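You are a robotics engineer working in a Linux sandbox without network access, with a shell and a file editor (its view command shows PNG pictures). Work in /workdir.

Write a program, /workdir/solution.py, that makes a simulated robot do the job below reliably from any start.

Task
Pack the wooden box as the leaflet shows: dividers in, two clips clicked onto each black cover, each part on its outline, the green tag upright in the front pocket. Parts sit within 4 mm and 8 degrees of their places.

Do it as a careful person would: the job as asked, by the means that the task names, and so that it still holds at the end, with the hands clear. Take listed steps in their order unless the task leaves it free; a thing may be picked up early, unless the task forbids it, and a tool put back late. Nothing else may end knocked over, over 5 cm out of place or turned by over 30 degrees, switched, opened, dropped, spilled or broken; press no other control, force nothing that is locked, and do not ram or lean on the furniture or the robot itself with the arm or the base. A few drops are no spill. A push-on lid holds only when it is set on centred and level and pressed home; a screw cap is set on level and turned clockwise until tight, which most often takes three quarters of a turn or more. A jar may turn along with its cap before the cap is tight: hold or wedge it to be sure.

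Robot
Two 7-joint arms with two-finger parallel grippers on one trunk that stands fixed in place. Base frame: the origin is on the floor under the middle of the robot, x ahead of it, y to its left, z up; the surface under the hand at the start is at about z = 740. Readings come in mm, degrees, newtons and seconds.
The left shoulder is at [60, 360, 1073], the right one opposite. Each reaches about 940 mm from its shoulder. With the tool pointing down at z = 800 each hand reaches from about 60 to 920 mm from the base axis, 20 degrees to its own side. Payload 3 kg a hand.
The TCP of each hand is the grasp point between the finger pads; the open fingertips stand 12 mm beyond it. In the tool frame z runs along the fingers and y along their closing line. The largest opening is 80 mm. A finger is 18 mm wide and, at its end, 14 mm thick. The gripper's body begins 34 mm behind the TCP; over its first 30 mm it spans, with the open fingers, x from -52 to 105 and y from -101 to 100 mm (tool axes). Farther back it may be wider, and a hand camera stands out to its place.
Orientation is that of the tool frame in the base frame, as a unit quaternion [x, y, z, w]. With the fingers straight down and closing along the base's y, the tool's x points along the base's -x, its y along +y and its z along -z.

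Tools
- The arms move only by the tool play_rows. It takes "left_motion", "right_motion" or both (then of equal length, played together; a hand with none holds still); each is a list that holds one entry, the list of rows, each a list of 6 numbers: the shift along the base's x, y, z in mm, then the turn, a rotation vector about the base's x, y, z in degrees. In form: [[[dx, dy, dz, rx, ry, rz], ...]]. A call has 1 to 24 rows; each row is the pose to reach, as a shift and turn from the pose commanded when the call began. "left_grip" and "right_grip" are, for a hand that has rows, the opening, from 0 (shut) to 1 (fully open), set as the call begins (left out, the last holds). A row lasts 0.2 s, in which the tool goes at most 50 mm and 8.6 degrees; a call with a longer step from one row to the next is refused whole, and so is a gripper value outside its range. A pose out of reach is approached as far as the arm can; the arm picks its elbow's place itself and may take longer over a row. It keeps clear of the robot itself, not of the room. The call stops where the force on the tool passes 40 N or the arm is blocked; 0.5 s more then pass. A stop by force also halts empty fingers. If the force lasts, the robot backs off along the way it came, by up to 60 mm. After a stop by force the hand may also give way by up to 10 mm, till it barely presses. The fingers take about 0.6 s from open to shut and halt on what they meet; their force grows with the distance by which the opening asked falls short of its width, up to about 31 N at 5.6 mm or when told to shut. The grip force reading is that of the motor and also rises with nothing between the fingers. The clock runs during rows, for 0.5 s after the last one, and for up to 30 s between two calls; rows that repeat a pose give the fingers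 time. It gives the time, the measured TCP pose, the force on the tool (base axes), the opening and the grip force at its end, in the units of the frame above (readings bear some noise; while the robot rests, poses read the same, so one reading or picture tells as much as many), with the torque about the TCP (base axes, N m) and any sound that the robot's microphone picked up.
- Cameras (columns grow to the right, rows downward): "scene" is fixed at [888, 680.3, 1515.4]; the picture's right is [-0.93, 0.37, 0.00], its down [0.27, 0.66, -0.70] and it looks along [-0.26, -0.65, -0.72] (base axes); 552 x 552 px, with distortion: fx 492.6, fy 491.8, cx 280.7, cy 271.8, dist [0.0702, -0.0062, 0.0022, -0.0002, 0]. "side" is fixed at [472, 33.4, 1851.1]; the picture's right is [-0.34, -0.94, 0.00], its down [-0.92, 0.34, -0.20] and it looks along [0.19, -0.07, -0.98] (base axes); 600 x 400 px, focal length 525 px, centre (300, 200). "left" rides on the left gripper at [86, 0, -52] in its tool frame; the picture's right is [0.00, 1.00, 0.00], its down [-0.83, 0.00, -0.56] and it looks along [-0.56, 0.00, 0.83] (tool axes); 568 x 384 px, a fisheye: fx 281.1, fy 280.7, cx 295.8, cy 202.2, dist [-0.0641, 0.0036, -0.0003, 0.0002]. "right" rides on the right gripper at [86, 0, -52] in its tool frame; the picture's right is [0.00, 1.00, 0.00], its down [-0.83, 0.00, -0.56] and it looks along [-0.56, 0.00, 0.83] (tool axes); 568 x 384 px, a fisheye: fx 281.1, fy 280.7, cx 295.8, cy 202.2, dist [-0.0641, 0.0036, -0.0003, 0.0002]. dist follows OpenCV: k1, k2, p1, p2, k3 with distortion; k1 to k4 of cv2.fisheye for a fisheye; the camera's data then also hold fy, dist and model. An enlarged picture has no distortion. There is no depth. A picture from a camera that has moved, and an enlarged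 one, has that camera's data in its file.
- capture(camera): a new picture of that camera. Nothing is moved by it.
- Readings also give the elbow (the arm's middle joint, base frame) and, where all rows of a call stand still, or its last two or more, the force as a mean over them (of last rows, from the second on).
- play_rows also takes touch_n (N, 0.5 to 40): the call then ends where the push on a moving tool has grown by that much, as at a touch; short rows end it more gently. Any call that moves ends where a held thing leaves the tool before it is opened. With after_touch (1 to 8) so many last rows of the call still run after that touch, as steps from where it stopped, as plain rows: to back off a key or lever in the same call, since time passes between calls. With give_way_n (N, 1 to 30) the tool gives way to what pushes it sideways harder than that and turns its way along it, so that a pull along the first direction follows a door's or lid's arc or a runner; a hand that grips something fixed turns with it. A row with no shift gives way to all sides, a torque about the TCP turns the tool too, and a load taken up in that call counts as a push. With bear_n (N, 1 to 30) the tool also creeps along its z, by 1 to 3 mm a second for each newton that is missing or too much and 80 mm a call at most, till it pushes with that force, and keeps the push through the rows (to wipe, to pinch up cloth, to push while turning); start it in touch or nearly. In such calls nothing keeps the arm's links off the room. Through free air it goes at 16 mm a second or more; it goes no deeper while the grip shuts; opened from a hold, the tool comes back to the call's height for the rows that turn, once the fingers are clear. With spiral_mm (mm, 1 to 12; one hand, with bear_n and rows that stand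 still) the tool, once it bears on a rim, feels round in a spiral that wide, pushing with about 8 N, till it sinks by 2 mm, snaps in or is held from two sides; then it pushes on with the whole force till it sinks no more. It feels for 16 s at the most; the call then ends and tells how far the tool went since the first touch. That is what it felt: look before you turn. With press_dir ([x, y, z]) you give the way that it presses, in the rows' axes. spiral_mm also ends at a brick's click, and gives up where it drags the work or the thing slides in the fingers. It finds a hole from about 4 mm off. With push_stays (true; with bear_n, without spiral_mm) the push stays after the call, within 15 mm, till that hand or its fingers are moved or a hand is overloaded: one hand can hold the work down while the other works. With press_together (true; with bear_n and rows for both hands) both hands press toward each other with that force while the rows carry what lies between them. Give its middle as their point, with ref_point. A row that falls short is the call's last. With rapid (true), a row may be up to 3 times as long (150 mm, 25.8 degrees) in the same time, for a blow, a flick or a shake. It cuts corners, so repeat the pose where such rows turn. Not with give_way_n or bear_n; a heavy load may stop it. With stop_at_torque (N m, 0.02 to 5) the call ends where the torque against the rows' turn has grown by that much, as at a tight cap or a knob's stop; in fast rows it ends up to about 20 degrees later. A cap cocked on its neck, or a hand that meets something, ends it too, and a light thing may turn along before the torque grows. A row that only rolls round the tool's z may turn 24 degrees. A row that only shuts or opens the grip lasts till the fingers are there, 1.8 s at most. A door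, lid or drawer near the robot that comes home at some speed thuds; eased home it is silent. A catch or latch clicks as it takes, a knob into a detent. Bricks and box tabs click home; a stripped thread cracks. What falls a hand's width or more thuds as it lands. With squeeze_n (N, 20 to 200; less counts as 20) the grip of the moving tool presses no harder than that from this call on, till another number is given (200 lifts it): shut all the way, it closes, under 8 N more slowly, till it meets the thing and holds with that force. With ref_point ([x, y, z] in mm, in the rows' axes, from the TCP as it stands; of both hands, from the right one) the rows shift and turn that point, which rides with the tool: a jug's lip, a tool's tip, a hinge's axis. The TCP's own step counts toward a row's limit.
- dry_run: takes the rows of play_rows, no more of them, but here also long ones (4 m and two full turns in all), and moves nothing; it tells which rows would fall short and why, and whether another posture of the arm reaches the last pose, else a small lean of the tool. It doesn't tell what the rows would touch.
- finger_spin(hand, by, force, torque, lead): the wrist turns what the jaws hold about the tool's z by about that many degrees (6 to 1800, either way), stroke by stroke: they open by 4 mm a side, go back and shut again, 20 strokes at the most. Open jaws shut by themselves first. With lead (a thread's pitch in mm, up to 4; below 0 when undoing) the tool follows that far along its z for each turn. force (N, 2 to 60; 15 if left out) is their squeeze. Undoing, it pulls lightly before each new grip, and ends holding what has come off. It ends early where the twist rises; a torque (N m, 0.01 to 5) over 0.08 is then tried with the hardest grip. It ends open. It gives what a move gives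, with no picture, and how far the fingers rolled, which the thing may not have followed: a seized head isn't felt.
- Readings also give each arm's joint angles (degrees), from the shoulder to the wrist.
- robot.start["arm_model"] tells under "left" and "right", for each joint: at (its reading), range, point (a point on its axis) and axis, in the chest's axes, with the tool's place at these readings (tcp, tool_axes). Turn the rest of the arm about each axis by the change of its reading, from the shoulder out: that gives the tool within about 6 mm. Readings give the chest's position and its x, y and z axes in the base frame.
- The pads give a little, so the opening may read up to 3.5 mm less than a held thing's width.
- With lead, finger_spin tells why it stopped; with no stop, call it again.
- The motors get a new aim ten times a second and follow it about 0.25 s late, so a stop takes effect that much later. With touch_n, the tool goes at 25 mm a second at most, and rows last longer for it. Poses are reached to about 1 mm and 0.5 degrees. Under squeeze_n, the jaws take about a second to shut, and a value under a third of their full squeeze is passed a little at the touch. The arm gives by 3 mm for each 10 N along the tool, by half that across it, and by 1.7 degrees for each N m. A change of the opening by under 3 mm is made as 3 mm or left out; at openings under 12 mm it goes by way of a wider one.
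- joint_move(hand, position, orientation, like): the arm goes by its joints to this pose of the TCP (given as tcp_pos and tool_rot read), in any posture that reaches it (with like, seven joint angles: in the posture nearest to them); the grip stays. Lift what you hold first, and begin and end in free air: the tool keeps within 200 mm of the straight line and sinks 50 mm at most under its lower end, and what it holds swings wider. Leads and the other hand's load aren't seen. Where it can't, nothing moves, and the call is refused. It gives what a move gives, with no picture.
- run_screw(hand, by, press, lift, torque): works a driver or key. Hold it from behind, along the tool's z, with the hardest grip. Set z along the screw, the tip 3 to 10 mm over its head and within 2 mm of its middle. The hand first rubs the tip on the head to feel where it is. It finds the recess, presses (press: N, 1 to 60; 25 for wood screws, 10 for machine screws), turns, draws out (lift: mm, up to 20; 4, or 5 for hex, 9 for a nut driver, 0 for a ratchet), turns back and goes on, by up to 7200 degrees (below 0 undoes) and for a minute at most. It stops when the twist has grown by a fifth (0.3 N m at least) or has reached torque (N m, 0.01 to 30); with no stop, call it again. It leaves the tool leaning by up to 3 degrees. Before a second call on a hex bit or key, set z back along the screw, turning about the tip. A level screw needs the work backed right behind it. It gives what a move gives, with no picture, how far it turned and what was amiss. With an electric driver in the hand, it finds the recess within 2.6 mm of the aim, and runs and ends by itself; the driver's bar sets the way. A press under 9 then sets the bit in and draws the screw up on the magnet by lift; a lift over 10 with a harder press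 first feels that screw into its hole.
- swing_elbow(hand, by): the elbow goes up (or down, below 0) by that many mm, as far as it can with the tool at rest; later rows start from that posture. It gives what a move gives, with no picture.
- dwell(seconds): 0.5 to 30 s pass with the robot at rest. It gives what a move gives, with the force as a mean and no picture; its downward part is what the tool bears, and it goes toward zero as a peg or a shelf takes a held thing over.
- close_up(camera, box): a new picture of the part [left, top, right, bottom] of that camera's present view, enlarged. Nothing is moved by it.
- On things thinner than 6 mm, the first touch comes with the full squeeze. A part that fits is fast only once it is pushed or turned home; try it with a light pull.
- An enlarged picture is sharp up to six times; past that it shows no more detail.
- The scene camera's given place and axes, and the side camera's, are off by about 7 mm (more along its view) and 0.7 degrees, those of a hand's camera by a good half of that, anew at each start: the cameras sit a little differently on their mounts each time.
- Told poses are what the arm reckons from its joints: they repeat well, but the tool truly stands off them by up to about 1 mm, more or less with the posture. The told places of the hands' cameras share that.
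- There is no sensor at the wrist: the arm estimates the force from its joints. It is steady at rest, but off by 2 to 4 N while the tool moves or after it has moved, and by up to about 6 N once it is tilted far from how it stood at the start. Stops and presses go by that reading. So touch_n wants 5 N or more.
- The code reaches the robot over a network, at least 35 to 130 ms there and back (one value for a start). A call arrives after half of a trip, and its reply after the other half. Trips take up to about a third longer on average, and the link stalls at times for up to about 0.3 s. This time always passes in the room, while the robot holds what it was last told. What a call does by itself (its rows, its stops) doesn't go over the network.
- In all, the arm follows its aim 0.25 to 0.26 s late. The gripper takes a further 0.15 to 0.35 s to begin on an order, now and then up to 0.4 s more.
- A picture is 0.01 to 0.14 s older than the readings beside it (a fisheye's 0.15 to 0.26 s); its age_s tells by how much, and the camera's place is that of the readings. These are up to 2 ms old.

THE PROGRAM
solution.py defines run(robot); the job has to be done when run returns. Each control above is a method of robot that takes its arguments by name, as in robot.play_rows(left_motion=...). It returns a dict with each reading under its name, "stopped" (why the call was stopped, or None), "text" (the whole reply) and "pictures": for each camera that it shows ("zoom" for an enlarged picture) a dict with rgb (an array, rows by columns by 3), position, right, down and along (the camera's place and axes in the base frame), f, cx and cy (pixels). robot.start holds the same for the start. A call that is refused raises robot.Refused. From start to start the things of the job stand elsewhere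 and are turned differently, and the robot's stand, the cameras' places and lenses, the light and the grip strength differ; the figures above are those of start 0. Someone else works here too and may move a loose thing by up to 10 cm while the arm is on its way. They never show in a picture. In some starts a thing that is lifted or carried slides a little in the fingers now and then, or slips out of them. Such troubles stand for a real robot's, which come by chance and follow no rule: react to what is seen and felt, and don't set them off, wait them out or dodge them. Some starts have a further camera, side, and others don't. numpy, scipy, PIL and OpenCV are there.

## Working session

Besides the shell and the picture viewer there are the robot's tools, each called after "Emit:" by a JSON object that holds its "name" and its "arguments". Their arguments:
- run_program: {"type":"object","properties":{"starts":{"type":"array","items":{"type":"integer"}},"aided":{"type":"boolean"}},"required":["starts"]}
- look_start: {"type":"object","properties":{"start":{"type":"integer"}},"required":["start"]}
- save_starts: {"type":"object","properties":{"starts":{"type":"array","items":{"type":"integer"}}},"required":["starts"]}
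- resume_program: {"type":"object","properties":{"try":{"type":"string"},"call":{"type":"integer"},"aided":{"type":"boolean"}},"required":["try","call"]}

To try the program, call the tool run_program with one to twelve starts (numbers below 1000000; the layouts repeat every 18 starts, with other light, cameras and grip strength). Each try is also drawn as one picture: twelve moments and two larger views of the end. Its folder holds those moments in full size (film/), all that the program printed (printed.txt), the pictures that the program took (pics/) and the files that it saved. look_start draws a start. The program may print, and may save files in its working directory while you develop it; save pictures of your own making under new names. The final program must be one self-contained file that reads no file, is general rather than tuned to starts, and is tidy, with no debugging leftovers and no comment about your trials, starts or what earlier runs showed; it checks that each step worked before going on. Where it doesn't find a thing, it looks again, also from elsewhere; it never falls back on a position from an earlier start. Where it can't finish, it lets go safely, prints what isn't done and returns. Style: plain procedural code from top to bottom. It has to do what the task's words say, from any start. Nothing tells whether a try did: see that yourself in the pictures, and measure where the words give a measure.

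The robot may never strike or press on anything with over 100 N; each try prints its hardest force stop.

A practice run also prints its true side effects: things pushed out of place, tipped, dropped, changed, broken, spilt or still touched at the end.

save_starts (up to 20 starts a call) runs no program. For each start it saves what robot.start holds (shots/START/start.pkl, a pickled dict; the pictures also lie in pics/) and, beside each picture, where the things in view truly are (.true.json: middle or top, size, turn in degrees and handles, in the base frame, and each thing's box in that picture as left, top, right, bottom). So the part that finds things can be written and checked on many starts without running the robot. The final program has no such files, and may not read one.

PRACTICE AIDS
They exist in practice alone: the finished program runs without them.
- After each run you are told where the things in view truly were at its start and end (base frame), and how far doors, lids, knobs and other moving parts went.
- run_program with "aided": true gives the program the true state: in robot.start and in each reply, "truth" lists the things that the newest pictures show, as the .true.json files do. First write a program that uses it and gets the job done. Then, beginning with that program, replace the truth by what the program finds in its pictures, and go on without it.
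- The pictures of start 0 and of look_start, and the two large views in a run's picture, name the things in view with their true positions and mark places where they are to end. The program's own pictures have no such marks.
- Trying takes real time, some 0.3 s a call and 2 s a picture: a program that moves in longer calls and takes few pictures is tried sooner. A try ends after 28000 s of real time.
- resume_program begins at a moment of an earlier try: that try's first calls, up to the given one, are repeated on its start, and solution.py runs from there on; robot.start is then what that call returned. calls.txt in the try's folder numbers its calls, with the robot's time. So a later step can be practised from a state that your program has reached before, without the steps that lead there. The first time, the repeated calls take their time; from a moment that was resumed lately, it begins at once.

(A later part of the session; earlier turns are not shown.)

```bash
cd /workdir && cat src/40_find.py src/50_plan.py
```

```text
# ------------------------------------------------------------------ finding things

def tints(view, colour):
    """Brightness, warmth (red over blue) and greenness of colours, as logarithms against the table."""
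    c = np.log(colour + 6) - S["grey"][view["hand"]]
    return c.mean(-1), c[..., 0] - c[..., 2], c[..., 1] - c[..., 0]


def table_grey(views):
    """The colour that one camera gives the bare table."""
    ground, colours = grid((300, -600), (880, 600), 10), []
    for view in views:
        colour, sharp = from_above(view, ground, TABLE)
        colours.append(np.log(colour[sharp > 0.05] + 6))
    colours = np.vstack(colours)
    return np.median(colours[np.abs(colours[:, 0] - colours[:, 2]) < 0.35], axis=0)


def voted(views, ground, z, test):
    """For each spot on the level z, the share of the views that show a colour which passes the test."""
    passed, total = 0, 1e-4
    for view in views:
        colour, sharp = from_above(view, ground, z)
        passed = passed + sharp * test(*tints(view, cv2.blur(colour, (2, 2))))
        total = total + sharp
    return passed / total


def edge_field(views, ground, z):
    """Edge directions on the level z as doubled angles, averaged over the views."""
    field, total = np.zeros(ground.shape, np.float32), 1e-4
    for view in views:
        colour, sharp = from_above(view, ground, z)
        colour = cv2.GaussianBlur(colour, (0, 0), 0.7)
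        gx, gy = cv2.Sobel(colour, -1, 1, 0) / 4, cv2.Sobel(colour, -1, 0, 1) / 4
        xx, yy, xy = (gx * gx).mean(2), (gy * gy).mean(2), (gx * gy).mean(2)
        weight = sharp ** 1.5 / (xx + yy + (0.07 * (cv2.blur(colour.mean(2), (5, 5)) + 15)) ** 2)
        field += np.dstack([xx - yy, 2 * xy]) * weight[..., None]
        total = total + sharp ** 1.5
    return field / np.atleast_3d(total)


def matches(maps, ground, points, weights, yaws, count, apart):
    """The best (score, x, y, yaw) for points with weights(yaw) laid on the maps."""
    pitch = ground[0, 1, 0] - ground[0, 0, 0]
    half = int(np.linalg.norm(points, axis=1).max() / pitch) + 2
    best, best_yaw = np.full(ground.shape[:2], -9.0, np.float32), np.zeros(ground.shape[:2])
    for yaw in yaws:
        cells = np.rint(points @ pose_at([0, 0, 0], yaw)[:2, :2].T / pitch).astype(int) + half
        kernel = np.zeros((2 * half + 1, 2 * half + 1, maps.shape[2]), np.float32)
        np.add.at(kernel, (cells[:, 1], cells[:, 0]), weights(yaw))
        score = sum(cv2.filter2D(maps[..., k], -1, kernel[..., k], borderType=cv2.BORDER_CONSTANT) for k in range(maps.shape[2]))
        best_yaw[score > best] = yaw
        best = np.maximum(best, score)
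    found = []
    for _ in range(count):
        k = np.unravel_index(np.argmax(best), best.shape)
        found.append((best[k], *ground[k], best_yaw[k]))
        best[np.linalg.norm(ground - ground[k], axis=2) < apart] = -9
    return found


def rough_box(views, low, high):
    """Where a wood-coloured rim of the box's size stands."""
    ground = grid(low, high, 4.0)
    wood = voted(views, ground, TABLE + FLOOR + RIM, lambda light, warm, green: (warm > 0.28) & (light > -1.1))
    bands = [ring(BOX_OUTER[0] + out, BOX_OUTER[1] + out, 0, 0, ANY)[:, :2] for out in (-12, -5, 5, 12)]
    weights = np.concatenate([np.full(len(band), sign / len(band)) for band, sign in zip(bands, (0.5, 0.5, -0.5, -0.5))])
    _, x, y, yaw = matches(np.atleast_3d(wood).astype(np.float32), ground, np.vstack(bands), lambda yaw: weights[:, None],
                           np.arange(0, 180, 2.0), 1, 1)[0]
    return pose_at([x, y, TABLE + FLOOR], yaw)


def calibrate(views):
    """Fit one hand camera's seat, and the box, to views of the empty box from different sides."""
    hand, start = views[0]["hand"], S["box"]
    seen = []
    for view in views:
        pose, _, _ = align("box", start, [view], [9, 9, 7, 0, 0, 2])
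        pose, quality, _ = align("box", pose, [view], [2, 2, 2, 0.5, 0.5, 0.5])
        if quality > 0.7:
            seen.append((view, np.linalg.inv(camera(view)) @ pose))
    if len(seen) < 3:
        return False
    told, corners = S["mount"][hand], [(x, y, 0) for x in (-100, 100) for y in (-80, 80)]

    def misfit(x):
        box = start @ pose_at([x[0], x[1], 0], x[2])
        misses = [placed(view["tool"] @ told @ nudge(x[3:]) @ pose, corners) - placed(box, corners) for view, pose in seen]
        return np.r_[np.ravel(misses), x[3:6] / 10, x[6:] / 0.7]

    x = least_squares(misfit, np.zeros(9)).x
    S["mount"][hand], S["box"] = told @ nudge(x[3:]), start @ pose_at([x[0], x[1], 0], x[2])
    S["box"], quality, _ = align("box", S["box"], [view for view, _ in seen], [2, 2, 0, 0, 0, 0.3],
                                 mount_spread=[2, 2, 2, 0.3, 0.3, 0.3], search=False)
    return quality > 0.7


def label_match(box, views):
    """How well the words on the box's floor read as they should with the box this way round."""
    total = 0.0
    for kind, x in COLUMN.items():
        word = cv2.putText(np.zeros((80, 300), np.uint8), kind.upper(), (5, 65), cv2.FONT_HERSHEY_SIMPLEX, 2, 255, 7)
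        left, top, wide, high = cv2.boundingRect(word)
        half = 6.5 if kind == "cup" else 4.2
        for y in ROWS:
            ground = grid((x - 19, y - half), (x + 19, y + half), 0.5)[::-1]
            points = placed(box, np.dstack([ground, np.zeros(ground.shape[:2])]))
            ink = cv2.resize(word[top:top + high, left:left + wide], ground.shape[1::-1], interpolation=cv2.INTER_AREA)
            for view in views:
                if sees(view, points).all():
                    total -= np.corrcoef(ink.ravel(), sample(view["colour"], project(view, points)).mean(2).ravel())[0, 1]
    return total


def colours_at(views, pose, spots):
    """Brightness, warmth and greenness of those spots of a thing that the views show."""
    points = placed(pose, spots)
    rows = [np.array(tints(view, sample(view["colour"], project(view, points)[None])[0]))[:, sees(view, points)] for view in views]
    return np.hstack(rows)


def coloured(kind, light, warm, green):
    """Whether a colour can belong to a thing of this kind."""
    if kind in PLATES:
        return (green > 0.2) & (warm > -0.4) if kind == "tag" else (warm > 0.2) & (green < -0.1)
    return (np.abs(warm + 0.02) < 0.17) & (np.abs(green) < 0.12)


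def right_colour(kind, pose, views):
    """Whether a thing at this pose has the colour of its kind and stands out as it should."""
    x, y, z = SIZE[kind] / [2, 2, 1]
    if kind == "clip":
        spots = ring(1.5, 1.5, 1.5, z, ANY, gap=1.5)
    elif kind in PLATES:
        spots = strokes([(2 - x, 0, z - 1), (x - 2, 0, z - 1)], ANY)
    else:
        spots = ring(x - (5 if kind == "cover" else 2.5), y - 4, 9, z, ANY)
    own = colours_at(views, pose, spots[:, :3])
    around = colours_at(views, pose, ring(x + 9, y + 9, 9, z / 2, ANY)[:, :3])
    if own.shape[1] == 0 or around.shape[1] == 0:
        return False
    low, high = dict(cover=(-9, -0.95 if pose[2, 3] < TABLE + 5 else -0.2), cup=(-0.6, 0.35), bezel=(-0.6, 9), clip=(0.1, 9)).get(kind, (-9, 9))
    return coloured(kind, *np.median(own, axis=1)) and low < np.median(own[0]) - np.percentile(around[0], 60) < high


def best_views(views, p, count):
    """The views that show the point p from nearest above."""
    near = [view for view in views if sees(view, np.array([p]))[0]]
    return sorted(near, key=lambda view: np.linalg.norm((eye(view) - p) * [1.5, 1.5, 1]))[:count]


def covers(pose, half, points):
    """Which ground points lie in the rectangle of half sizes `half` round a pose."""
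    return (np.abs((points[..., :2] - pose[:2, 3]) @ pose_at([0, 0, 0], yaw_of(pose))[:2, :2]) < half[:2]).all(-1)


def find(kind, views, low, high, foot, others):
    """Upright things of a kind that stand at the height `foot` clear of `others`: poses, the best first."""
    level = 6.0 if kind == "clip" else SIZE[kind][2]
    edges = edges_of(kind, np.eye(4), [0, 0, 1e4])
    edges = edges[np.abs(edges[:, 2] - level) < 1]
    ground = grid(low, high, 1.5 if kind == "clip" else 2.0)
    taken = height_at(S["room"], ground) > 0
    for pose, half in others:
        taken |= covers(pose, half, ground)
    colour = voted(views, ground, foot + level - (8 if kind in PLATES else 0), lambda *tint: coloured(kind, *tint))
    maps = np.dstack([edge_field(views, ground, foot + level), cv2.dilate(colour, np.ones((3, 3)))]).astype(np.float32) * ~taken[..., None]
    doubled = 2 * np.arctan2(edges[:, 4], edges[:, 3])
    beyond = np.array([(side * (SIZE[kind][0] / 2 + d), 0) for side in (-1, 1) for d in (10, 16, 22, 28) if kind in PLATES]).reshape(-1, 2)

    def weights(yaw):
        angles = doubled + np.radians(2 * yaw)
        return np.vstack([np.c_[-np.cos(angles), -np.sin(angles), np.ones(len(edges))] / len(edges), np.tile([0, 0, -0.05], (len(beyond), 1))])

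    yaws = [0] if kind == "clip" else np.arange(0, 180, 1.5 if SIZE[kind][0] > 200 else 5.0)
    found = []
    for score, x, y, yaw in matches(maps, ground, np.vstack([edges[:, :2], beyond]), weights, yaws, 8, 18):
        near = best_views(views, [x, y, foot + level], 2)
        if score > 1.3 and near:
            spread = [8 if kind in PLATES else 2.5, 2.5, 0, 0, 0, 0 if kind == "clip" else 150 / SIZE[kind].max()]
            fits = [align(kind, pose_at([x, y, foot], yaw), [view], spread) for view in near]
            pose, quality, _ = max(fits, key=lambda fit: fit[1] * fit[2])
            if score + quality > 2 and right_colour(kind, pose, near):
                found.append((2 * score + quality, pose))
    return [pose for _, pose in sorted(found, key=lambda candidate: -candidate[0])]


# ------------------------------------------------------------------ what stands in the way

def height_at(heights, points):
    cells = np.rint((points[..., :2] - MAP_LOW) / MAP_PITCH).astype(int)
    return heights[np.clip(cells[..., 1], 0, heights.shape[0] - 1), np.clip(cells[..., 0], 0, heights.shape[1] - 1)]


def map_room(views):
    """Heights over the table of the blue totes and of the leaflet, which leans away from the robot."""
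    ground = grid(MAP_LOW, MAP_HIGH, MAP_PITCH)
    low, high = (ndimage.binary_opening(voted(views, ground, z, lambda light, warm, green: warm < -0.3) > 0.75, iterations=2)
                 for z in (TABLE, TABLE + TOTE))
    heights = TOTE * (ndimage.binary_dilation(low, iterations=5) & ndimage.binary_dilation(high))
    paper = voted(views, ground, TABLE, lambda light, warm, green: (green < -0.025) & (light > 0) & (warm < 0.22)) > 0.4
    labels, count = ndimage.label(ndimage.binary_opening(ndimage.binary_closing(paper, iterations=3), iterations=2))
    if count:
        sheet = labels == 1 + np.argmax(np.bincount(labels.ravel())[1:])
        hull = cv2.fillConvexPoly(np.zeros(sheet.shape, np.uint8), cv2.convexHull(cv2.findNonZero(sheet.astype(np.uint8))), 1)
        depth = np.cumsum(np.maximum.accumulate(ndimage.binary_dilation(hull, iterations=2), axis=1), axis=1)
        heights = np.maximum(heights, depth * MAP_PITCH * LEAFLET_SLOPE)
    return heights


# ------------------------------------------------------------------ choosing how to hold a thing

def grip(tips, yaw, before, after, span, lean, cost=0, hold=0):
    """A way to hold a thing: fingertips and tool yaw in its frame, the openings used, the lean allowed."""
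    return dict(tips=np.array(tips, float), yaw=yaw, before=before, after=after, span=span, lean=lean, cost=cost, hold=hold)


GRIPS = {
    "long": [grip((0, 0, 32), 0, 30, 20, 4, 16)],
    "short": [grip((-30, 0, 32), 0, 30, 20, 4, 16)],
    "tag": [grip((0, 0, 49), yaw, 76, 72, 60, 24) for yaw in (-90, 90)]
           + [grip((0, 0, 46), yaw, 26, 20, 4, 24, cost=25) for yaw in (0, 180)],
    "cover": [grip((0, 0, 7), 90, 0, 0, 11.5, 8, hold=20), grip((0, 0, 4), 90, 58, 54, 42, 38, cost=20)],
    "cup": [grip((0, 0, 19.5), 90, 60, 46.5, 42, 38)]
           + [grip((0, 45, 18), yaw, 18, 14, 3.5, 38, cost=40) for yaw in (0, 180)],
    "bezel": [grip((0, 0, 7), 0, 22, 14, 7.5, 16), grip((0, 0, 4), 90, 60, 56, 43, 38, cost=20)],
    "clip": [grip((0, 0, 9.5), 0, 28, 17, 12, 24)],
}


def tool_on(way, pitch, roll=0):
    """The tool's pose in the frame of the thing that it holds."""
    axes = tool_at([0, 0, 0], way["yaw"], pitch, roll)[:3, :3]
    return framed(way["tips"] + [0, 0, 5 + 6 * abs(np.sin(np.radians(pitch)))] - 7 * axes[:, 2], axes)


def twins(kind, pose):
    """The poses in which a thing looks and fits the same."""
    return [pose @ pose_at([0, 0, 0], yaw) for yaw in np.arange(0, 360, dict(clip=6, tag=360).get(kind, 180))]


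def lattice(low, high, gap=4.0):
    axes = [np.linspace(a, b, int(np.ceil(abs(b - a) / gap)) + 1) for a, b in zip(low, high)]
    return np.stack(np.meshgrid(*axes), -1).reshape(-1, 3)


BODY = np.vstack([lattice((-24, -101, -35.5), (24, 101, -35.5), 6), lattice((-32, -101, -50), (32, 101, -50), 12),
                  lattice((-52, -28, -46), (-30, 28, -46), 7), lattice((70, -20, -42), (105, 20, -42), 7),
                  lattice((-55, -55, -110), (110, 55, -110), 22), lattice((-65, -65, -190), (65, 65, -190), 26)])


def finger_points(opening):
    profile = [(0, 12), (4, 12), (8, 12), (11, 12), (14.5, 12), (14.5, 3), (14.5, -6), (17.5, -10.5), (20.5, -15), (23.5, -19.5),
               (26.5, -24), (32, -29), (38, -33)]
    return np.array([(x, side * (opening / 2 + y), z) for y, z in profile for x in (-9, -4.5, 0, 4.5, 9) for side in (-1, 1)])


def block_of(thing):
    """An upright block round a thing: its pose, half sizes and top."""
    flat = pose_at(placed(thing["pose"], [0, 0, SIZE[thing["kind"]][2] / 2]) * [1, 1, 0], yaw_of(thing["pose"]))
    corners = within(flat, placed(thing["pose"], corners_of(thing["kind"])))
    return flat, np.abs(corners[:, :2]).max(0), corners[:, 2].max()


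def obstacles(but=None):
    """Upright blocks for the box, the holders and every thing except one."""
    if S["box"] is None:
        return []
    box, floor = S["box"], S["box"][2, 3]
    (inner_x, inner_y), (outer_x, outer_y) = BOX_INNER, BOX_OUTER
    parts = [((0, 0), (outer_x, outer_y), 0), (POCKET[:2], (34, 6), 33)]
    for side in (-1, 1):
        parts += [((side * (inner_x + outer_x) / 2, 0), ((outer_x - inner_x) / 2, outer_y), RIM),
                  ((0, side * (inner_y + outer_y) / 2), (outer_x, (outer_y - inner_y) / 2), RIM),
                  ((side * (outer_x + 6), 0), (7, 65), RIM - 8)]
    blocks = [(box @ pose_at([*middle, 0]), np.array(half), floor + top) for middle, half, top in parts]
    return blocks + S["holders"] + [block_of(thing) for thing in S["things"] if thing is not but]


def gap_to(points, blocks):
    """The least distance from points to the blocks."""
    gap = np.inf
    for pose, half, top in blocks:
        near = points[points[:, 2] < top + 30]
        if len(near):
            local = np.abs((near[:, :2] - pose[:2, 3]) @ pose[:2, :2]) - half
            gap = min(gap, np.maximum(local.max(1), near[:, 2] - top).min())
    return gap


def room_gap(points):
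    return (points[:, 2] - TABLE - height_at(S["room"], points)).min()


def strain(hand, tool, opening, blocks, own):
    """How awkward a tool pose is; infinite if it is out of reach or the hand would touch something."""
    reach, twist = reach_left(hand, tool), abs(angles(hand, tool)[0] - easy_yaw(hand, tool[:3, 3]))
    inward = 410 - np.linalg.norm((placed(tool, [0, 0, -207]) - S["shoulder"][hand])[:2])
    if reach < 3 or twist > 140 or inward > 90:
        return np.inf
    body, fingers = placed(tool, BODY), placed(tool, finger_points(opening))
    gap = min(gap_to(body, blocks + [own]), gap_to(fingers, blocks), room_gap(body) - 3, room_gap(fingers) + 0.5, 25)
    return np.inf if gap < 1 else 40 / gap + 80 / reach + max(0, twist - 90) / 5 + max(0, inward) / 4


def easiest(hand, kind, pose, way, pitch, opening, blocks, rolls=(0,)):
    """The least awkward tool pose that holds a thing standing at `pose` in this way: cost, thing's pose, roll."""
    own, best = block_of(dict(kind=kind, pose=pose)), (np.inf, None, 0)
    for roll in rolls:
        for twin in twins(kind, pose):
            if 1.5 * abs(roll) < best[0]:
                cost = 1.5 * abs(roll) + strain(hand, twin @ tool_on(way, pitch, roll), opening, blocks, own)
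                best = min(best, (cost, twin, roll), key=lambda option: option[0])
    return best


def holds_at(kind, pose, blocks, picking):
    """For each hand, grip and pitch that works at a pose, the easiest tool pose there."""
    found = {}
    for hand in SIDE:
        for k, way in enumerate(GRIPS[kind]):
            rolls = (0, -5, 5, -9, 9, -13, 13) if picking and kind in COLUMN else (0,)
            for pitch in (p for p in (0, -8, 8, -16, 16, -24, 24, -31, 31, -38, 38) if abs(p) <= way["lean"]):
                option = easiest(hand, kind, pose, way, pitch, way["before" if picking else "after"], blocks, rolls)
                if np.isfinite(option[0]):
                    found[hand, k, pitch] = option
    return found


def base_cost(kind, key):
    return GRIPS[kind][key[1]]["cost"] + abs(key[2]) * (3 if kind == "clip" else 1)


def resting_places(thing, blocks):
    """Poses at which a thing can be set down for a new grip, the nearest to it and the box first."""
    kind = thing["kind"]
    if kind in PLATES:
        spots = [slot @ pose_at([x, 0, 0], yaw) for slot in S["rack"] for x in (RACK_BARS if kind == "tag" else [0]) for yaw in (0, 180)
                 if not any(covers(slot, np.array([150, 10]), other["pose"][:3, 3]) for other in S["things"] if other is not thing)]
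    else:
        spots = []
        for x, y in grid((400, -480), (720, 500), 40).reshape(-1, 2):
            around = lattice((x - 70, y - 70, TABLE + 5), (x + 70, y + 70, TABLE + 5), 10)
            if room_gap(around) > 0 and gap_to(around, blocks) > 0:
                spots += [pose_at([x, y, TABLE], yaw) for yaw in ([0] if kind == "clip" else range(0, 180, 30))]
    return sorted(spots, key=lambda spot: np.linalg.norm((spot - thing["pose"])[:2, 3]) + np.linalg.norm((spot - S["box"])[:2, 3]))


def first_resting_place(thing, keys, onward, blocks):
    """The nearest resting place that one of the holds `keys` gets to and one of `onward` takes it from."""
    kind = thing["kind"]

    def works(key, spot, opening):
        way = GRIPS[kind][key[1]]
        cost, twin, _ = easiest(key[0], kind, spot, way, key[2], way[opening], blocks)
        return twin if cost < 18 else None

    for spot in resting_places(thing, blocks):
        if any(works(key, spot, "before") is not None for key in onward[:3]):
            for key in keys[:3]:
                twin = works(key, spot, "after")
                if twin is not None:
                    return key, twin
    return None


def plan(things, goal):
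    """Choose a thing and how to carry it: straight to the goal, or else to a place where it can be taken anew."""
    kind, best = things[0]["kind"], None
    for thing in things:
        blocks = obstacles(but=thing)
        picks, puts = holds_at(kind, thing["pose"], blocks, True), holds_at(kind, goal, blocks, False)
        options = [(base_cost(kind, key) + picks[key][0] + puts[key][0], key, puts[key][1], True) for key in picks if key in puts]
        if picks and puts and min((option[0] for option in options), default=np.inf) > 70:
            keys, onward = (sorted(holds, key=lambda key: base_cost(kind, key) + holds[key][0]) for holds in (picks, puts))
            relay = first_resting_place(thing, keys, onward, blocks)
            if relay:
                cost = base_cost(kind, relay[0]) + picks[relay[0]][0] + base_cost(kind, onward[0]) + puts[onward[0]][0]
                options.append((cost + 40, *relay, False))
        for cost, key, end, direct in options:
            if best is None or cost < best["cost"]:
                best = dict(cost=cost, thing=thing, hand=key[0], way=GRIPS[kind][key[1]], pitch=key[2], start=picks[key][1],
                            roll=picks[key][2], end=end, direct=direct)
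    return best
```

```bash
cd /workdir && cat src/60_do.py src/70_run.py
```

```text
# ------------------------------------------------------------------ getting about

def load_points(hand):
    """Points of the hand and of what it holds, in the tool's frame."""
    points = [BODY, finger_points(width(hand))]
    if S["held"][hand]:
        kind, held = S["held"][hand]
        corners = corners_of(kind)
        points.append(placed(held, lattice(corners.min(0), corners.max(0) * [1, 1, 0])))
    return np.vstack(points)


def clear_height(hand, poses, margin=12.0):
    """By how much the poses have to be raised for the hand and its load to pass over everything."""
    points = np.vstack([placed(pose, load_points(hand)) for pose in poses])
    need = margin - room_gap(points)
    for pose, half, top in obstacles(but=S["carried"]):
        over = covers(pose, half + margin, points)
        need = max(need, top + margin - points[over, 2].min(initial=np.inf))
    return max(0.0, need)


def travel(hand, pose):
    """Go to a pose: up as far as needed, across and down."""
    start = S["aim"][hand]
    level = max(start[2, 3], pose[2, 3])
    ends = [raised(end, level - end[2, 3]) for end in (start, pose)]
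    lift = clear_height(hand, between(hand, *ends, 12) + ends)
    ends = [in_reach(hand, raised(end, lift)) for end in ends]
    poses = []
    for a, b, step in zip([start] + ends, ends + [pose], (20, 35, 20)):
        if np.abs(change_of(a, b)).max() > 0.01:
            poses += between(hand, a, b, step)
    arrived = play(hand, poses + [pose])
    joints = S["read"][hand + "_joint angles"]
    if max(abs(joints[2]), abs(joints[4])) > 50 or joints[5] < 5:
        note("posture", hand, joints, pose[:3, 3])
    return arrived


def rest_pose(hand):
    return tool_at([470, SIDE[hand] * 440, TABLE + 300], 0, -10)


def use(hand):
    """Get the other hand out of the way."""
    other = OTHER[hand]
    if np.abs(change_of(S["aim"][other], rest_pose(other))).max() > 5:
        travel(other, rest_pose(other))


def look_past(hand, at=None, span=None):
    """A picture in which what the hand holds counts as being in the way."""
    view = look(hand, at, span)
    if S["held"][hand]:
        kind, held = S["held"][hand]
        corners = placed(held, corners_of(kind))
        view["blocks"].append((corners.min(0) - 2, corners.max(0) + 2))
    return view


def look_from(hand, pose):
    travel(hand, in_reach(hand, pose))
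    return look_past(hand)


def look_round(hand, p):
    """Pictures of the table round a point."""
    yaw = bearing(hand, p)
    return [look_from(hand, tool_at(placed(pose_at([p[0], p[1], TABLE], yaw), spot), yaw, pitch))
            for spot, pitch in (((-60, 70, 250), -15), ((-60, -70, 250), -15), ((70, 0, 250), -5))]


# ------------------------------------------------------------------ surveying the table

def sweep(shift):
    """Pictures of the whole table from both hands."""
    views = []
    for hand in SIDE:
        use(hand)
        set_grip(hand, 80)
        spots = [(560, y, 300, -20) for y in (460, 290, 120)] + [(740, y, 260, 0) for y in (120, 290, 460)]
        views += [look_from(hand, tool_at([x + shift, SIDE[hand] * (y - shift), TABLE + z], 0, pitch)) for x, y, z, pitch in spots]
    return views


def box_views(hand, turns):
    """Enlarged pictures of the box from above, with the hand turned by each of `turns`."""
    middle, views = S["box"][:3, 3], []
    for by, height in turns:
        travel(hand, in_reach(hand, tool_at(middle + [0, 0, height], bearing(hand, middle) + by, -8)))
        views.append(view_of(hand, S["robot"].close_up(camera=hand, box=[126, 10, 466, 350])["pictures"]["zoom"]))
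    return views


def learn_box(views):
    """Find the box, seat both hand cameras by its outlines and read which way round it stands."""
    S["box"] = rough_box(views, (300, -650), (1000, 650))
    for hand in ("right", "left"):
        use(hand)
        close = box_views(hand, [(0, 200), (-SIDE[hand] * 90, 170), (-SIDE[hand] * 45, 140), (SIDE[hand] * 45, 170)])
        if not calibrate(close + best_views([view for view in views if view["hand"] == hand], S["box"][:3, 3], 2)):
            S["box"] = None
            return False
        note("calibrated", hand, change_of(S["told mount"][hand], S["mount"][hand]), S["box"][:3, 3], yaw_of(S["box"]))
    S["box"] = max((S["box"], S["box"] @ pose_at([0, 0, 0], 180)), key=lambda box: label_match(box, close))
    return True


def text_side_out(pose, views):
    """The tag's pose, turned so that its lettered face is toward its -y."""
    view = max(best_views(views, placed(pose, [0, 0, 50]), 4), key=lambda view: abs(within(pose, eye(view))[1]))
    if within(pose, eye(view))[1] > 0:
        pose = pose @ pose_at([0, 0, 0], 180)
    green = colours_at([view], pose, lattice((-22, -2, 36), (22, -2, 56), 2))[2]
    return pose if np.mean(green < 0.6 * np.percentile(green, 90)) > 0.12 else pose @ pose_at([0, 0, 0], 180)


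def list_things(views, low=(300, -760), high=(1000, 680)):
    """List anew the loose things between two corners, as the views show them; True if none is missing."""
    S["things"] = [thing for thing in S["things"] if thing["step"] is not None
                   or (thing["pose"][:2, 3] < np.add(low, 60)).any() or (thing["pose"][:2, 3] > np.add(high, -60)).any()]
    box, middle = (S["box"], np.array(BOX_OUTER) + 3), S["box"][:2, 3]
    for kind, count in COUNT.items():
        for inside in (False, True):
            missing = count - sum(thing["kind"] == kind for thing in S["things"])
            if not missing or (inside and kind in PLATES):
                continue
            taken = [(thing["pose"], SIZE[thing["kind"]][:2] / 2 + (14 if thing["pose"][2, 3] == TABLE + RACK_FOOT else 3)) for thing in S["things"]]
            if inside:
                found = [pose for pose in find(kind, views, middle - 190, middle + 190, TABLE + FLOOR, taken) if covers(*box, pose[:3, 3])]
            else:
                found = find(kind, views, low, high, TABLE + (RACK_FOOT if kind in PLATES else 0), taken + [box])
            for pose in found:
                if missing and not any(covers(other, half + SIZE[kind].min() / 2, pose[:3, 3]) for other, half in taken):
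                    S["things"].append(dict(kind=kind, pose=text_side_out(pose, views) if kind == "tag" else pose, step=None))
                    taken.append((pose, SIZE[kind][:2] / 2 + 3))
                    missing -= 1
    note("things", [(t["kind"], *np.rint([*t["pose"][:2, 3], yaw_of(t["pose"])]).astype(int).tolist()) for t in S["things"] if t["step"] is None])
    return len(S["things"]) == sum(COUNT.values())


def move_box(box):
    for thing in packed(*COUNT):
        thing["pose"] = box @ np.linalg.inv(S["box"]) @ thing["pose"]
    S["box"] = box


def fit_box(views, start, mm):
    """Correct the box's pose, which is within about `mm` of `start`; False if the views don't show it there."""
    box, quality, shown = align("box", start, views, [mm, mm, 0, 0, 0, mm / 4])
    note("box", change_of(S["box"], box)[[0, 1, 5]], quality, shown, pic=(views[-1], "box", box))
    if quality > 0.5 and shown > 0.1:
        move_box(box)
    return quality > 0.5 and shown > 0.1


def follow_box(views):
    """Find the box again where it may have been moved to."""
    if fit_box(views, S["box"], 3.0):
        return True
    rough = rough_box(views, S["box"][:2, 3] - 330, S["box"][:2, 3] + 330)
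    move_box(min(twins("box", rough), key=lambda box: abs(wrap(yaw_of(box) - yaw_of(S["box"])))))
    return fit_box(views, S["box"], 7.0) and fit_box(views, S["box"], 2.0)


def survey():
    """Look over the table, from other places too if need be, till the box and all things are found."""
    for shift in (0, 45, -35):
        views = sweep(shift)
        S["grey"] = {hand: table_grey([view for view in views if view["hand"] == hand]) for hand in SIDE}
        if not (learn_box(views) if S["box"] is None else follow_box(best_views(views, S["box"][:3, 3] + [0, 0, RIM], 3))):
            continue
        S["room"] = map_room(views)
        if list_things(views):
            break
    if S["box"] is None:
        raise Stuck("the box was not found")
    if not S["holders"]:
        plates = [thing for thing in S["things"] if thing["kind"] in PLATES]
        S["rack"] = [thing["pose"] for thing in plates if thing["kind"] != "tag"]
        S["holders"] = [(thing["pose"], np.array((36, 16) if thing["kind"] == "tag" else (86, 24)), TABLE + 24) for thing in plates]


def look_again(hand, thing):
    """Look for a thing that isn't where it should be: near there first, then everywhere."""
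    thing["step"], p = None, thing["pose"][:3, 3]
    set_grip(hand, 80)
    if not list_things(look_round(hand, p), p[:2] - 190, p[:2] + 190):
        survey()


# ------------------------------------------------------------------ measuring from close by

def spread_for(kind, mm):
    return [mm, mm, 0, 0, 0, 0 if kind == "clip" else 50 * mm / SIZE[kind].max()]


def measure(hand, kind, pose, mm=3.0):
    """The pose of a thing that stands about at `pose`, from where the hand is; None if it isn't there."""
    view = look_past(hand, placed(pose, [0, 0, SIZE[kind][2] / 2]), 1.5 * SIZE[kind].max() + 25)
    found, quality, shown = align(kind, pose, [view], spread_for(kind, mm))
    good = quality > (0.33 if kind in ("cover", "bezel") else 0.45) and shown > 0.3 and right_colour(kind, found, [view])
    note("measure", kind, change_of(pose, found)[[0, 1, 5]], quality, shown, good, pic=(view, kind, found))
    return found if good else None


def track_box(hand):
    """Correct the box's pose by a picture from where the hand is; False if the hand had to go and look for it."""
    if fit_box([look_past(hand)], S["box"], 2.0):
        return True
    if not follow_box(look_round(hand, S["box"][:3, 3])) and not follow_box(look_round(hand, S["box"][:3, 3] + [50, 0, 0])):
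        raise Stuck("the box was not found again")
    return False


def in_hand(hand, roll=0):
    """Measure how the thing lies in the hand; False if it isn't seen there."""
    kind, held = S["held"][hand]
    tool = tool_pose(hand)
    middle = placed(tool @ held, [0, 0, SIZE[kind][2] / 2])
    view = look(hand) if kind in ("long", "short") else look(hand, middle, 1.5 * SIZE[kind].max() + 25)
    expected = view["tool"] @ held
    still = align(kind, expected, [view], [1.2, 0.7, 0.7, 0.7 + abs(roll) / 2, 1, 0.7], view["tool"])
    slid = align(kind, expected, [view], [5, 0.7, 5, 0.7 + abs(roll) / 2, 7, 0.7], view["tool"])
    pose, quality, shown = slid if slid[1] > still[1] + 0.08 else still
    found = np.linalg.inv(view["tool"]) @ pose
    note("in hand", kind, change_of(held, found), still[1], slid[1], shown, pic=(view, kind, pose))
    if quality > 0.4:
        S["held"][hand] = (kind, found)
    return quality > 0.4


# ------------------------------------------------------------------ taking and putting

def holding(hand, way):
    return way["span"] - 4 < width(hand) < way["span"] + 3


def take(job):
    """Look at the thing, grip it and lift it; False if it wasn't there or the grip failed."""
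    hand, way, thing = job["hand"], job["way"], job["thing"]
    kind, pose, on = thing["kind"], job["start"], tool_on(way, job["pitch"], job["roll"])
    use(hand)
    set_grip(hand, 80)
    for attempt in range(3):
        travel(hand, in_reach(hand, raised(pose @ on, 60)))
        found = measure(hand, kind, pose, 8.0 if kind in PLATES and not attempt else 3.0)
        if found is None:
            return False
        moved, pose, thing["pose"] = np.linalg.norm((found - pose)[:3, 3]), found, found
        if moved < 2.5:
            break
    set_grip(hand, way["before"])
    depth = SIZE[kind][2] - way["tips"][2]
    move(hand, raised(pose @ on, depth + 8), step=10, rest=1)
    short = lower(hand, pose @ on)
    if short < 2.5:
        set_grip(hand, way["hold"])
    note("take", kind, hand, short, width(hand), push(hand))
    if short >= 2.5 or not holding(hand, way):
        set_grip(hand, way["before"])
        move(hand, in_reach(hand, raised(S["aim"][hand], 60)), step=10)
        return False
    S["held"][hand], S["carried"], thing["step"] = (kind, np.linalg.inv(tool_on(way, job["pitch"]))), thing, None
    return move(hand, raised(S["aim"][hand], 25 if kind in PLATES else 12), step=5) and holding(hand, way)


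def let_go(hand, way):
    """Open the grip and draw the hand straight up."""
    S["carried"]["pose"] = tool_pose(hand) @ S["held"][hand][1]
    set_grip(hand, way["after"])
    S["held"][hand] = S["carried"] = None
    move(hand, raised(S["aim"][hand], 22), step=5)
    move(hand, in_reach(hand, raised(S["aim"][hand], 45)), step=15, rest=1)


def tool_for(hand, pose):
    """The tool pose that brings the held thing to `pose`."""
    return pose @ np.linalg.inv(S["held"][hand][1])


def press_clip(hand, seated):
    """Push the held clip down into its socket, keeping it on the socket's axis, till it clicks."""
    S["heard"], idle = "", push(hand)
    for _ in range(22):
        miss = (seated - tool_pose(hand))[:3, 3]
        note(" press", miss, push(hand) - idle, S["heard"], quiet=True)
        load = push(hand) - idle
        if "snap" in S["heard"] or load > 30 or (load > 9 and miss[2] < -3.2) or miss[2] > 2:
            break
        move(hand, shifted(S["aim"][hand], [*(0.6 * miss[:2]), -0.9]))
    for _ in range(8):
        if push(hand) - idle > 3:
            miss = (seated - tool_pose(hand))[:3, 3]
            move(hand, shifted(S["aim"][hand], [*(0.6 * miss[:2]), 1.2]))
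    note("pressed", miss, load, S["heard"])
    return "snap" in S["heard"]


def cover_under(step):
    return min(packed("cover"), key=lambda cover: np.linalg.norm((cover["pose"] - S["box"] @ seat_of(step))[:3, 3]))


def goal_of(step):
    """Where a step's thing has to go now: for a clip, the socket of the cover as that lies."""
    goal = S["box"] @ seat_of(step)
    if STEPS[step][0] != "clip":
        return goal
    sockets = [cover_under(step)["pose"] @ pose_at([0, y, SOCKET_FLOOR]) for y in SOCKETS]
    return min(sockets, key=lambda socket: np.linalg.norm((socket - goal)[:3, 3]))


def find_socket(hand, step):
    """The middle of a socket's floor, measured past the clip in the hand; None if it isn't seen."""
    cover = cover_under(step)
    found = measure(hand, "cover", cover["pose"], 2.0)
    if found is None:
        return None
    cover["pose"] = found
    socket = raised(goal_of(step), -SOCKET_FLOOR)
    view = look_past(hand, placed(socket, [0, 0, SOCKET_TOP]), 45)
    found, quality, shown = align("socket", socket, [view], [0.8, 0.8, 0, 0, 0, 0])
    note("socket", change_of(socket, found)[:2], quality, shown, pic=(view, "socket", found))
    return placed(found if quality > 0.4 else socket, [0, 0, SOCKET_FLOOR])


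def put_clip(job):
    """Click the held clip into its socket."""
    hand, yaw = job["hand"], yaw_of(job["end"])
    for offset in RETRIES:
        over = tool_for(hand, pose_at(goal_of(job["step"])[:3, 3] + [0, 0, RIM + 15], yaw))
        travel(hand, in_reach(hand, shifted(over, placed(pose_at([0, 0, 0], yaw), [45, 0, 0]))))
        if not holding(hand, job["way"]) or not in_hand(hand):
            return False
        socket = find_socket(hand, job["step"]) if track_box(hand) else None
        if socket is None:
            continue
        seated = tool_for(hand, pose_at(socket, yaw) @ pose_at([*offset, 0]))
        if move(hand, raised(seated, RIM), rest=1) and lower(hand, raised(seated, 6.5), 3.0) < 2:
            settle(hand, raised(seated, 6.0))
            if press_clip(hand, seated):
                let_go(hand, job["way"])
                return True
        move(hand, raised(seated, RIM), step=6)
    return False


def set_down(hand, end, past):
    """Lower the held thing till it stands at `end`, or `past` mm deeper; gives how far above `end` it stopped."""
    tool = tool_for(hand, end)
    short = lower(hand, raised(tool, 3)) + 3
    if short < 4.5:
        short = lower(hand, raised(tool, -past), 1.0) - past
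    note("put", S["held"][hand][0], hand, short, push(hand))
    return short


def put(job):
    """Set the held thing down at the end of its way and let go of it."""
    hand, way, kind = job["hand"], job["way"], job["thing"]["kind"]
    in_box, near = np.linalg.inv(S["box"]) @ job["end"], np.linalg.norm((job["end"] - job["start"])[:3, 3]) < 12
    above = TABLE + FLOOR + RIM + 15 - job["end"][2, 3] if job["direct"] else 35
    for offset in RETRIES:
        end = S["box"] @ in_box if job["direct"] else job["end"]
        if near:
            near, above_now = False, tool_pose(hand)[2, 3] - tool_for(hand, end)[2, 3]
        else:
            travel(hand, in_reach(hand, raised(tool_for(hand, end), above)))
            if not holding(hand, way) or not in_hand(hand, job["roll"]):
                return False
            if job["direct"] and not track_box(hand):
                continue
            end, above_now = S["box"] @ in_box if job["direct"] else end, above - 9
        end = end @ pose_at([*offset, 0])
        move(hand, raised(tool_for(hand, end), above_now), step=10, rest=1)
        settle(hand, raised(tool_for(hand, end), above_now))
        if set_down(hand, end, -0.3 if kind in PLATES else 0.3) < 2.8:
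            let_go(hand, way)
            job["thing"]["pose"] = end
            return True
        move(hand, raised(tool_for(hand, end), above), step=6)
    return False


def check(hand, thing):
    """Look whether a thing sits at its place in the box; if not, it counts as loose again."""
    kind, yaw, found = thing["kind"], angles(hand, S["aim"][hand])[0], None
    set_grip(hand, 80)
    for turn, ahead, height in ((0, 35, 150), (0, 0, 130), (40, 20, 170)):
        yaw -= turn * np.sign(yaw - easy_yaw(hand, thing["pose"][:3, 3]))
        over = placed(pose_at(goal_of(thing["step"])[:3, 3] * [1, 1, 0], yaw), [ahead, 0, TABLE + height])
        travel(hand, in_reach(hand, tool_at(over, yaw)))
        found = measure(hand, kind, thing["pose"]) if track_box(hand) else None
        if found is not None:
            break
    if found is None:
        look_again(hand, thing)
        return
    thing["pose"] = found
    off = np.linalg.inv(S["box"] @ seat_of(thing["step"])) @ found
    note("CHECK", kind, off[:2, 3], wrap(yaw_of(off), 180))
    if kind in COLUMN and (np.linalg.norm(off[:2, 3]) > 2.6 or abs(wrap(yaw_of(off), 180)) > 4):
        thing["step"] = None


def pack(step):
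    """Try once to bring a thing one stage nearer to its place for this step."""
    kind, goal = STEPS[step][0], goal_of(step)
    loose = [thing for thing in S["things"] if thing["kind"] == kind and thing["step"] is None]
    there = [thing for thing in loose if np.linalg.norm((thing["pose"] - goal)[:3, 3]) < 45]
    job = plan(there or loose, goal) if loose else None
    if job is None:
        raise Stuck("no way was found to bring a " + kind)
    hand, thing, job["step"] = job["hand"], job["thing"], step
    note("== job", kind, hand, job["way"]["yaw"], job["pitch"], job["roll"], job["start"][:2, 3], job["end"][:2, 3], job["direct"], job["cost"])
    if not take(job):
        if S["held"][hand]:
            raise Stuck("lost at lift")
        look_again(hand, thing)
    elif not (put_clip(job) if kind == "clip" and job["direct"] else put(job)):
        raise Stuck("put")
    elif job["direct"]:
        thing["step"] = step
        check(hand, thing)
        if kind == "clip" and thing["step"] is not None and len(packed("clip")) % 2 == 0:
            check(hand, cover_under(step))


# ------------------------------------------------------------------ the job

def begin(robot):
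    start = robot.start
    S.clear()
    S.update(robot=robot, read=start, heard="", box=None, things=[], holders=[], rack=[], carried=None,
             held=dict.fromkeys(SIDE), room=np.zeros(grid(MAP_LOW, MAP_HIGH, MAP_PITCH).shape[:2]))
    S["aim"] = {hand: tool_pose(hand) for hand in SIDE}
    S["shoulder"] = {hand: np.array(start["arm_model"][hand]["point"][0]) + start["chest position"] for hand in SIDE}
    S["lens"] = {hand: start["pictures"][hand] for hand in SIDE}
    S["told mount"] = {hand: np.linalg.inv(tool_pose(hand)) @ told_camera(S["lens"][hand]) for hand in SIDE}
    S["mount"] = dict(S["told mount"])


def run(robot):
    begin(robot)
    try:
        survey()
        for _ in range(30):
            if steps_left():
                pack(steps_left()[0])
        for hand in SIDE:
            use(hand)
    except Stuck as reason:
        print("Not done:", reason)
```

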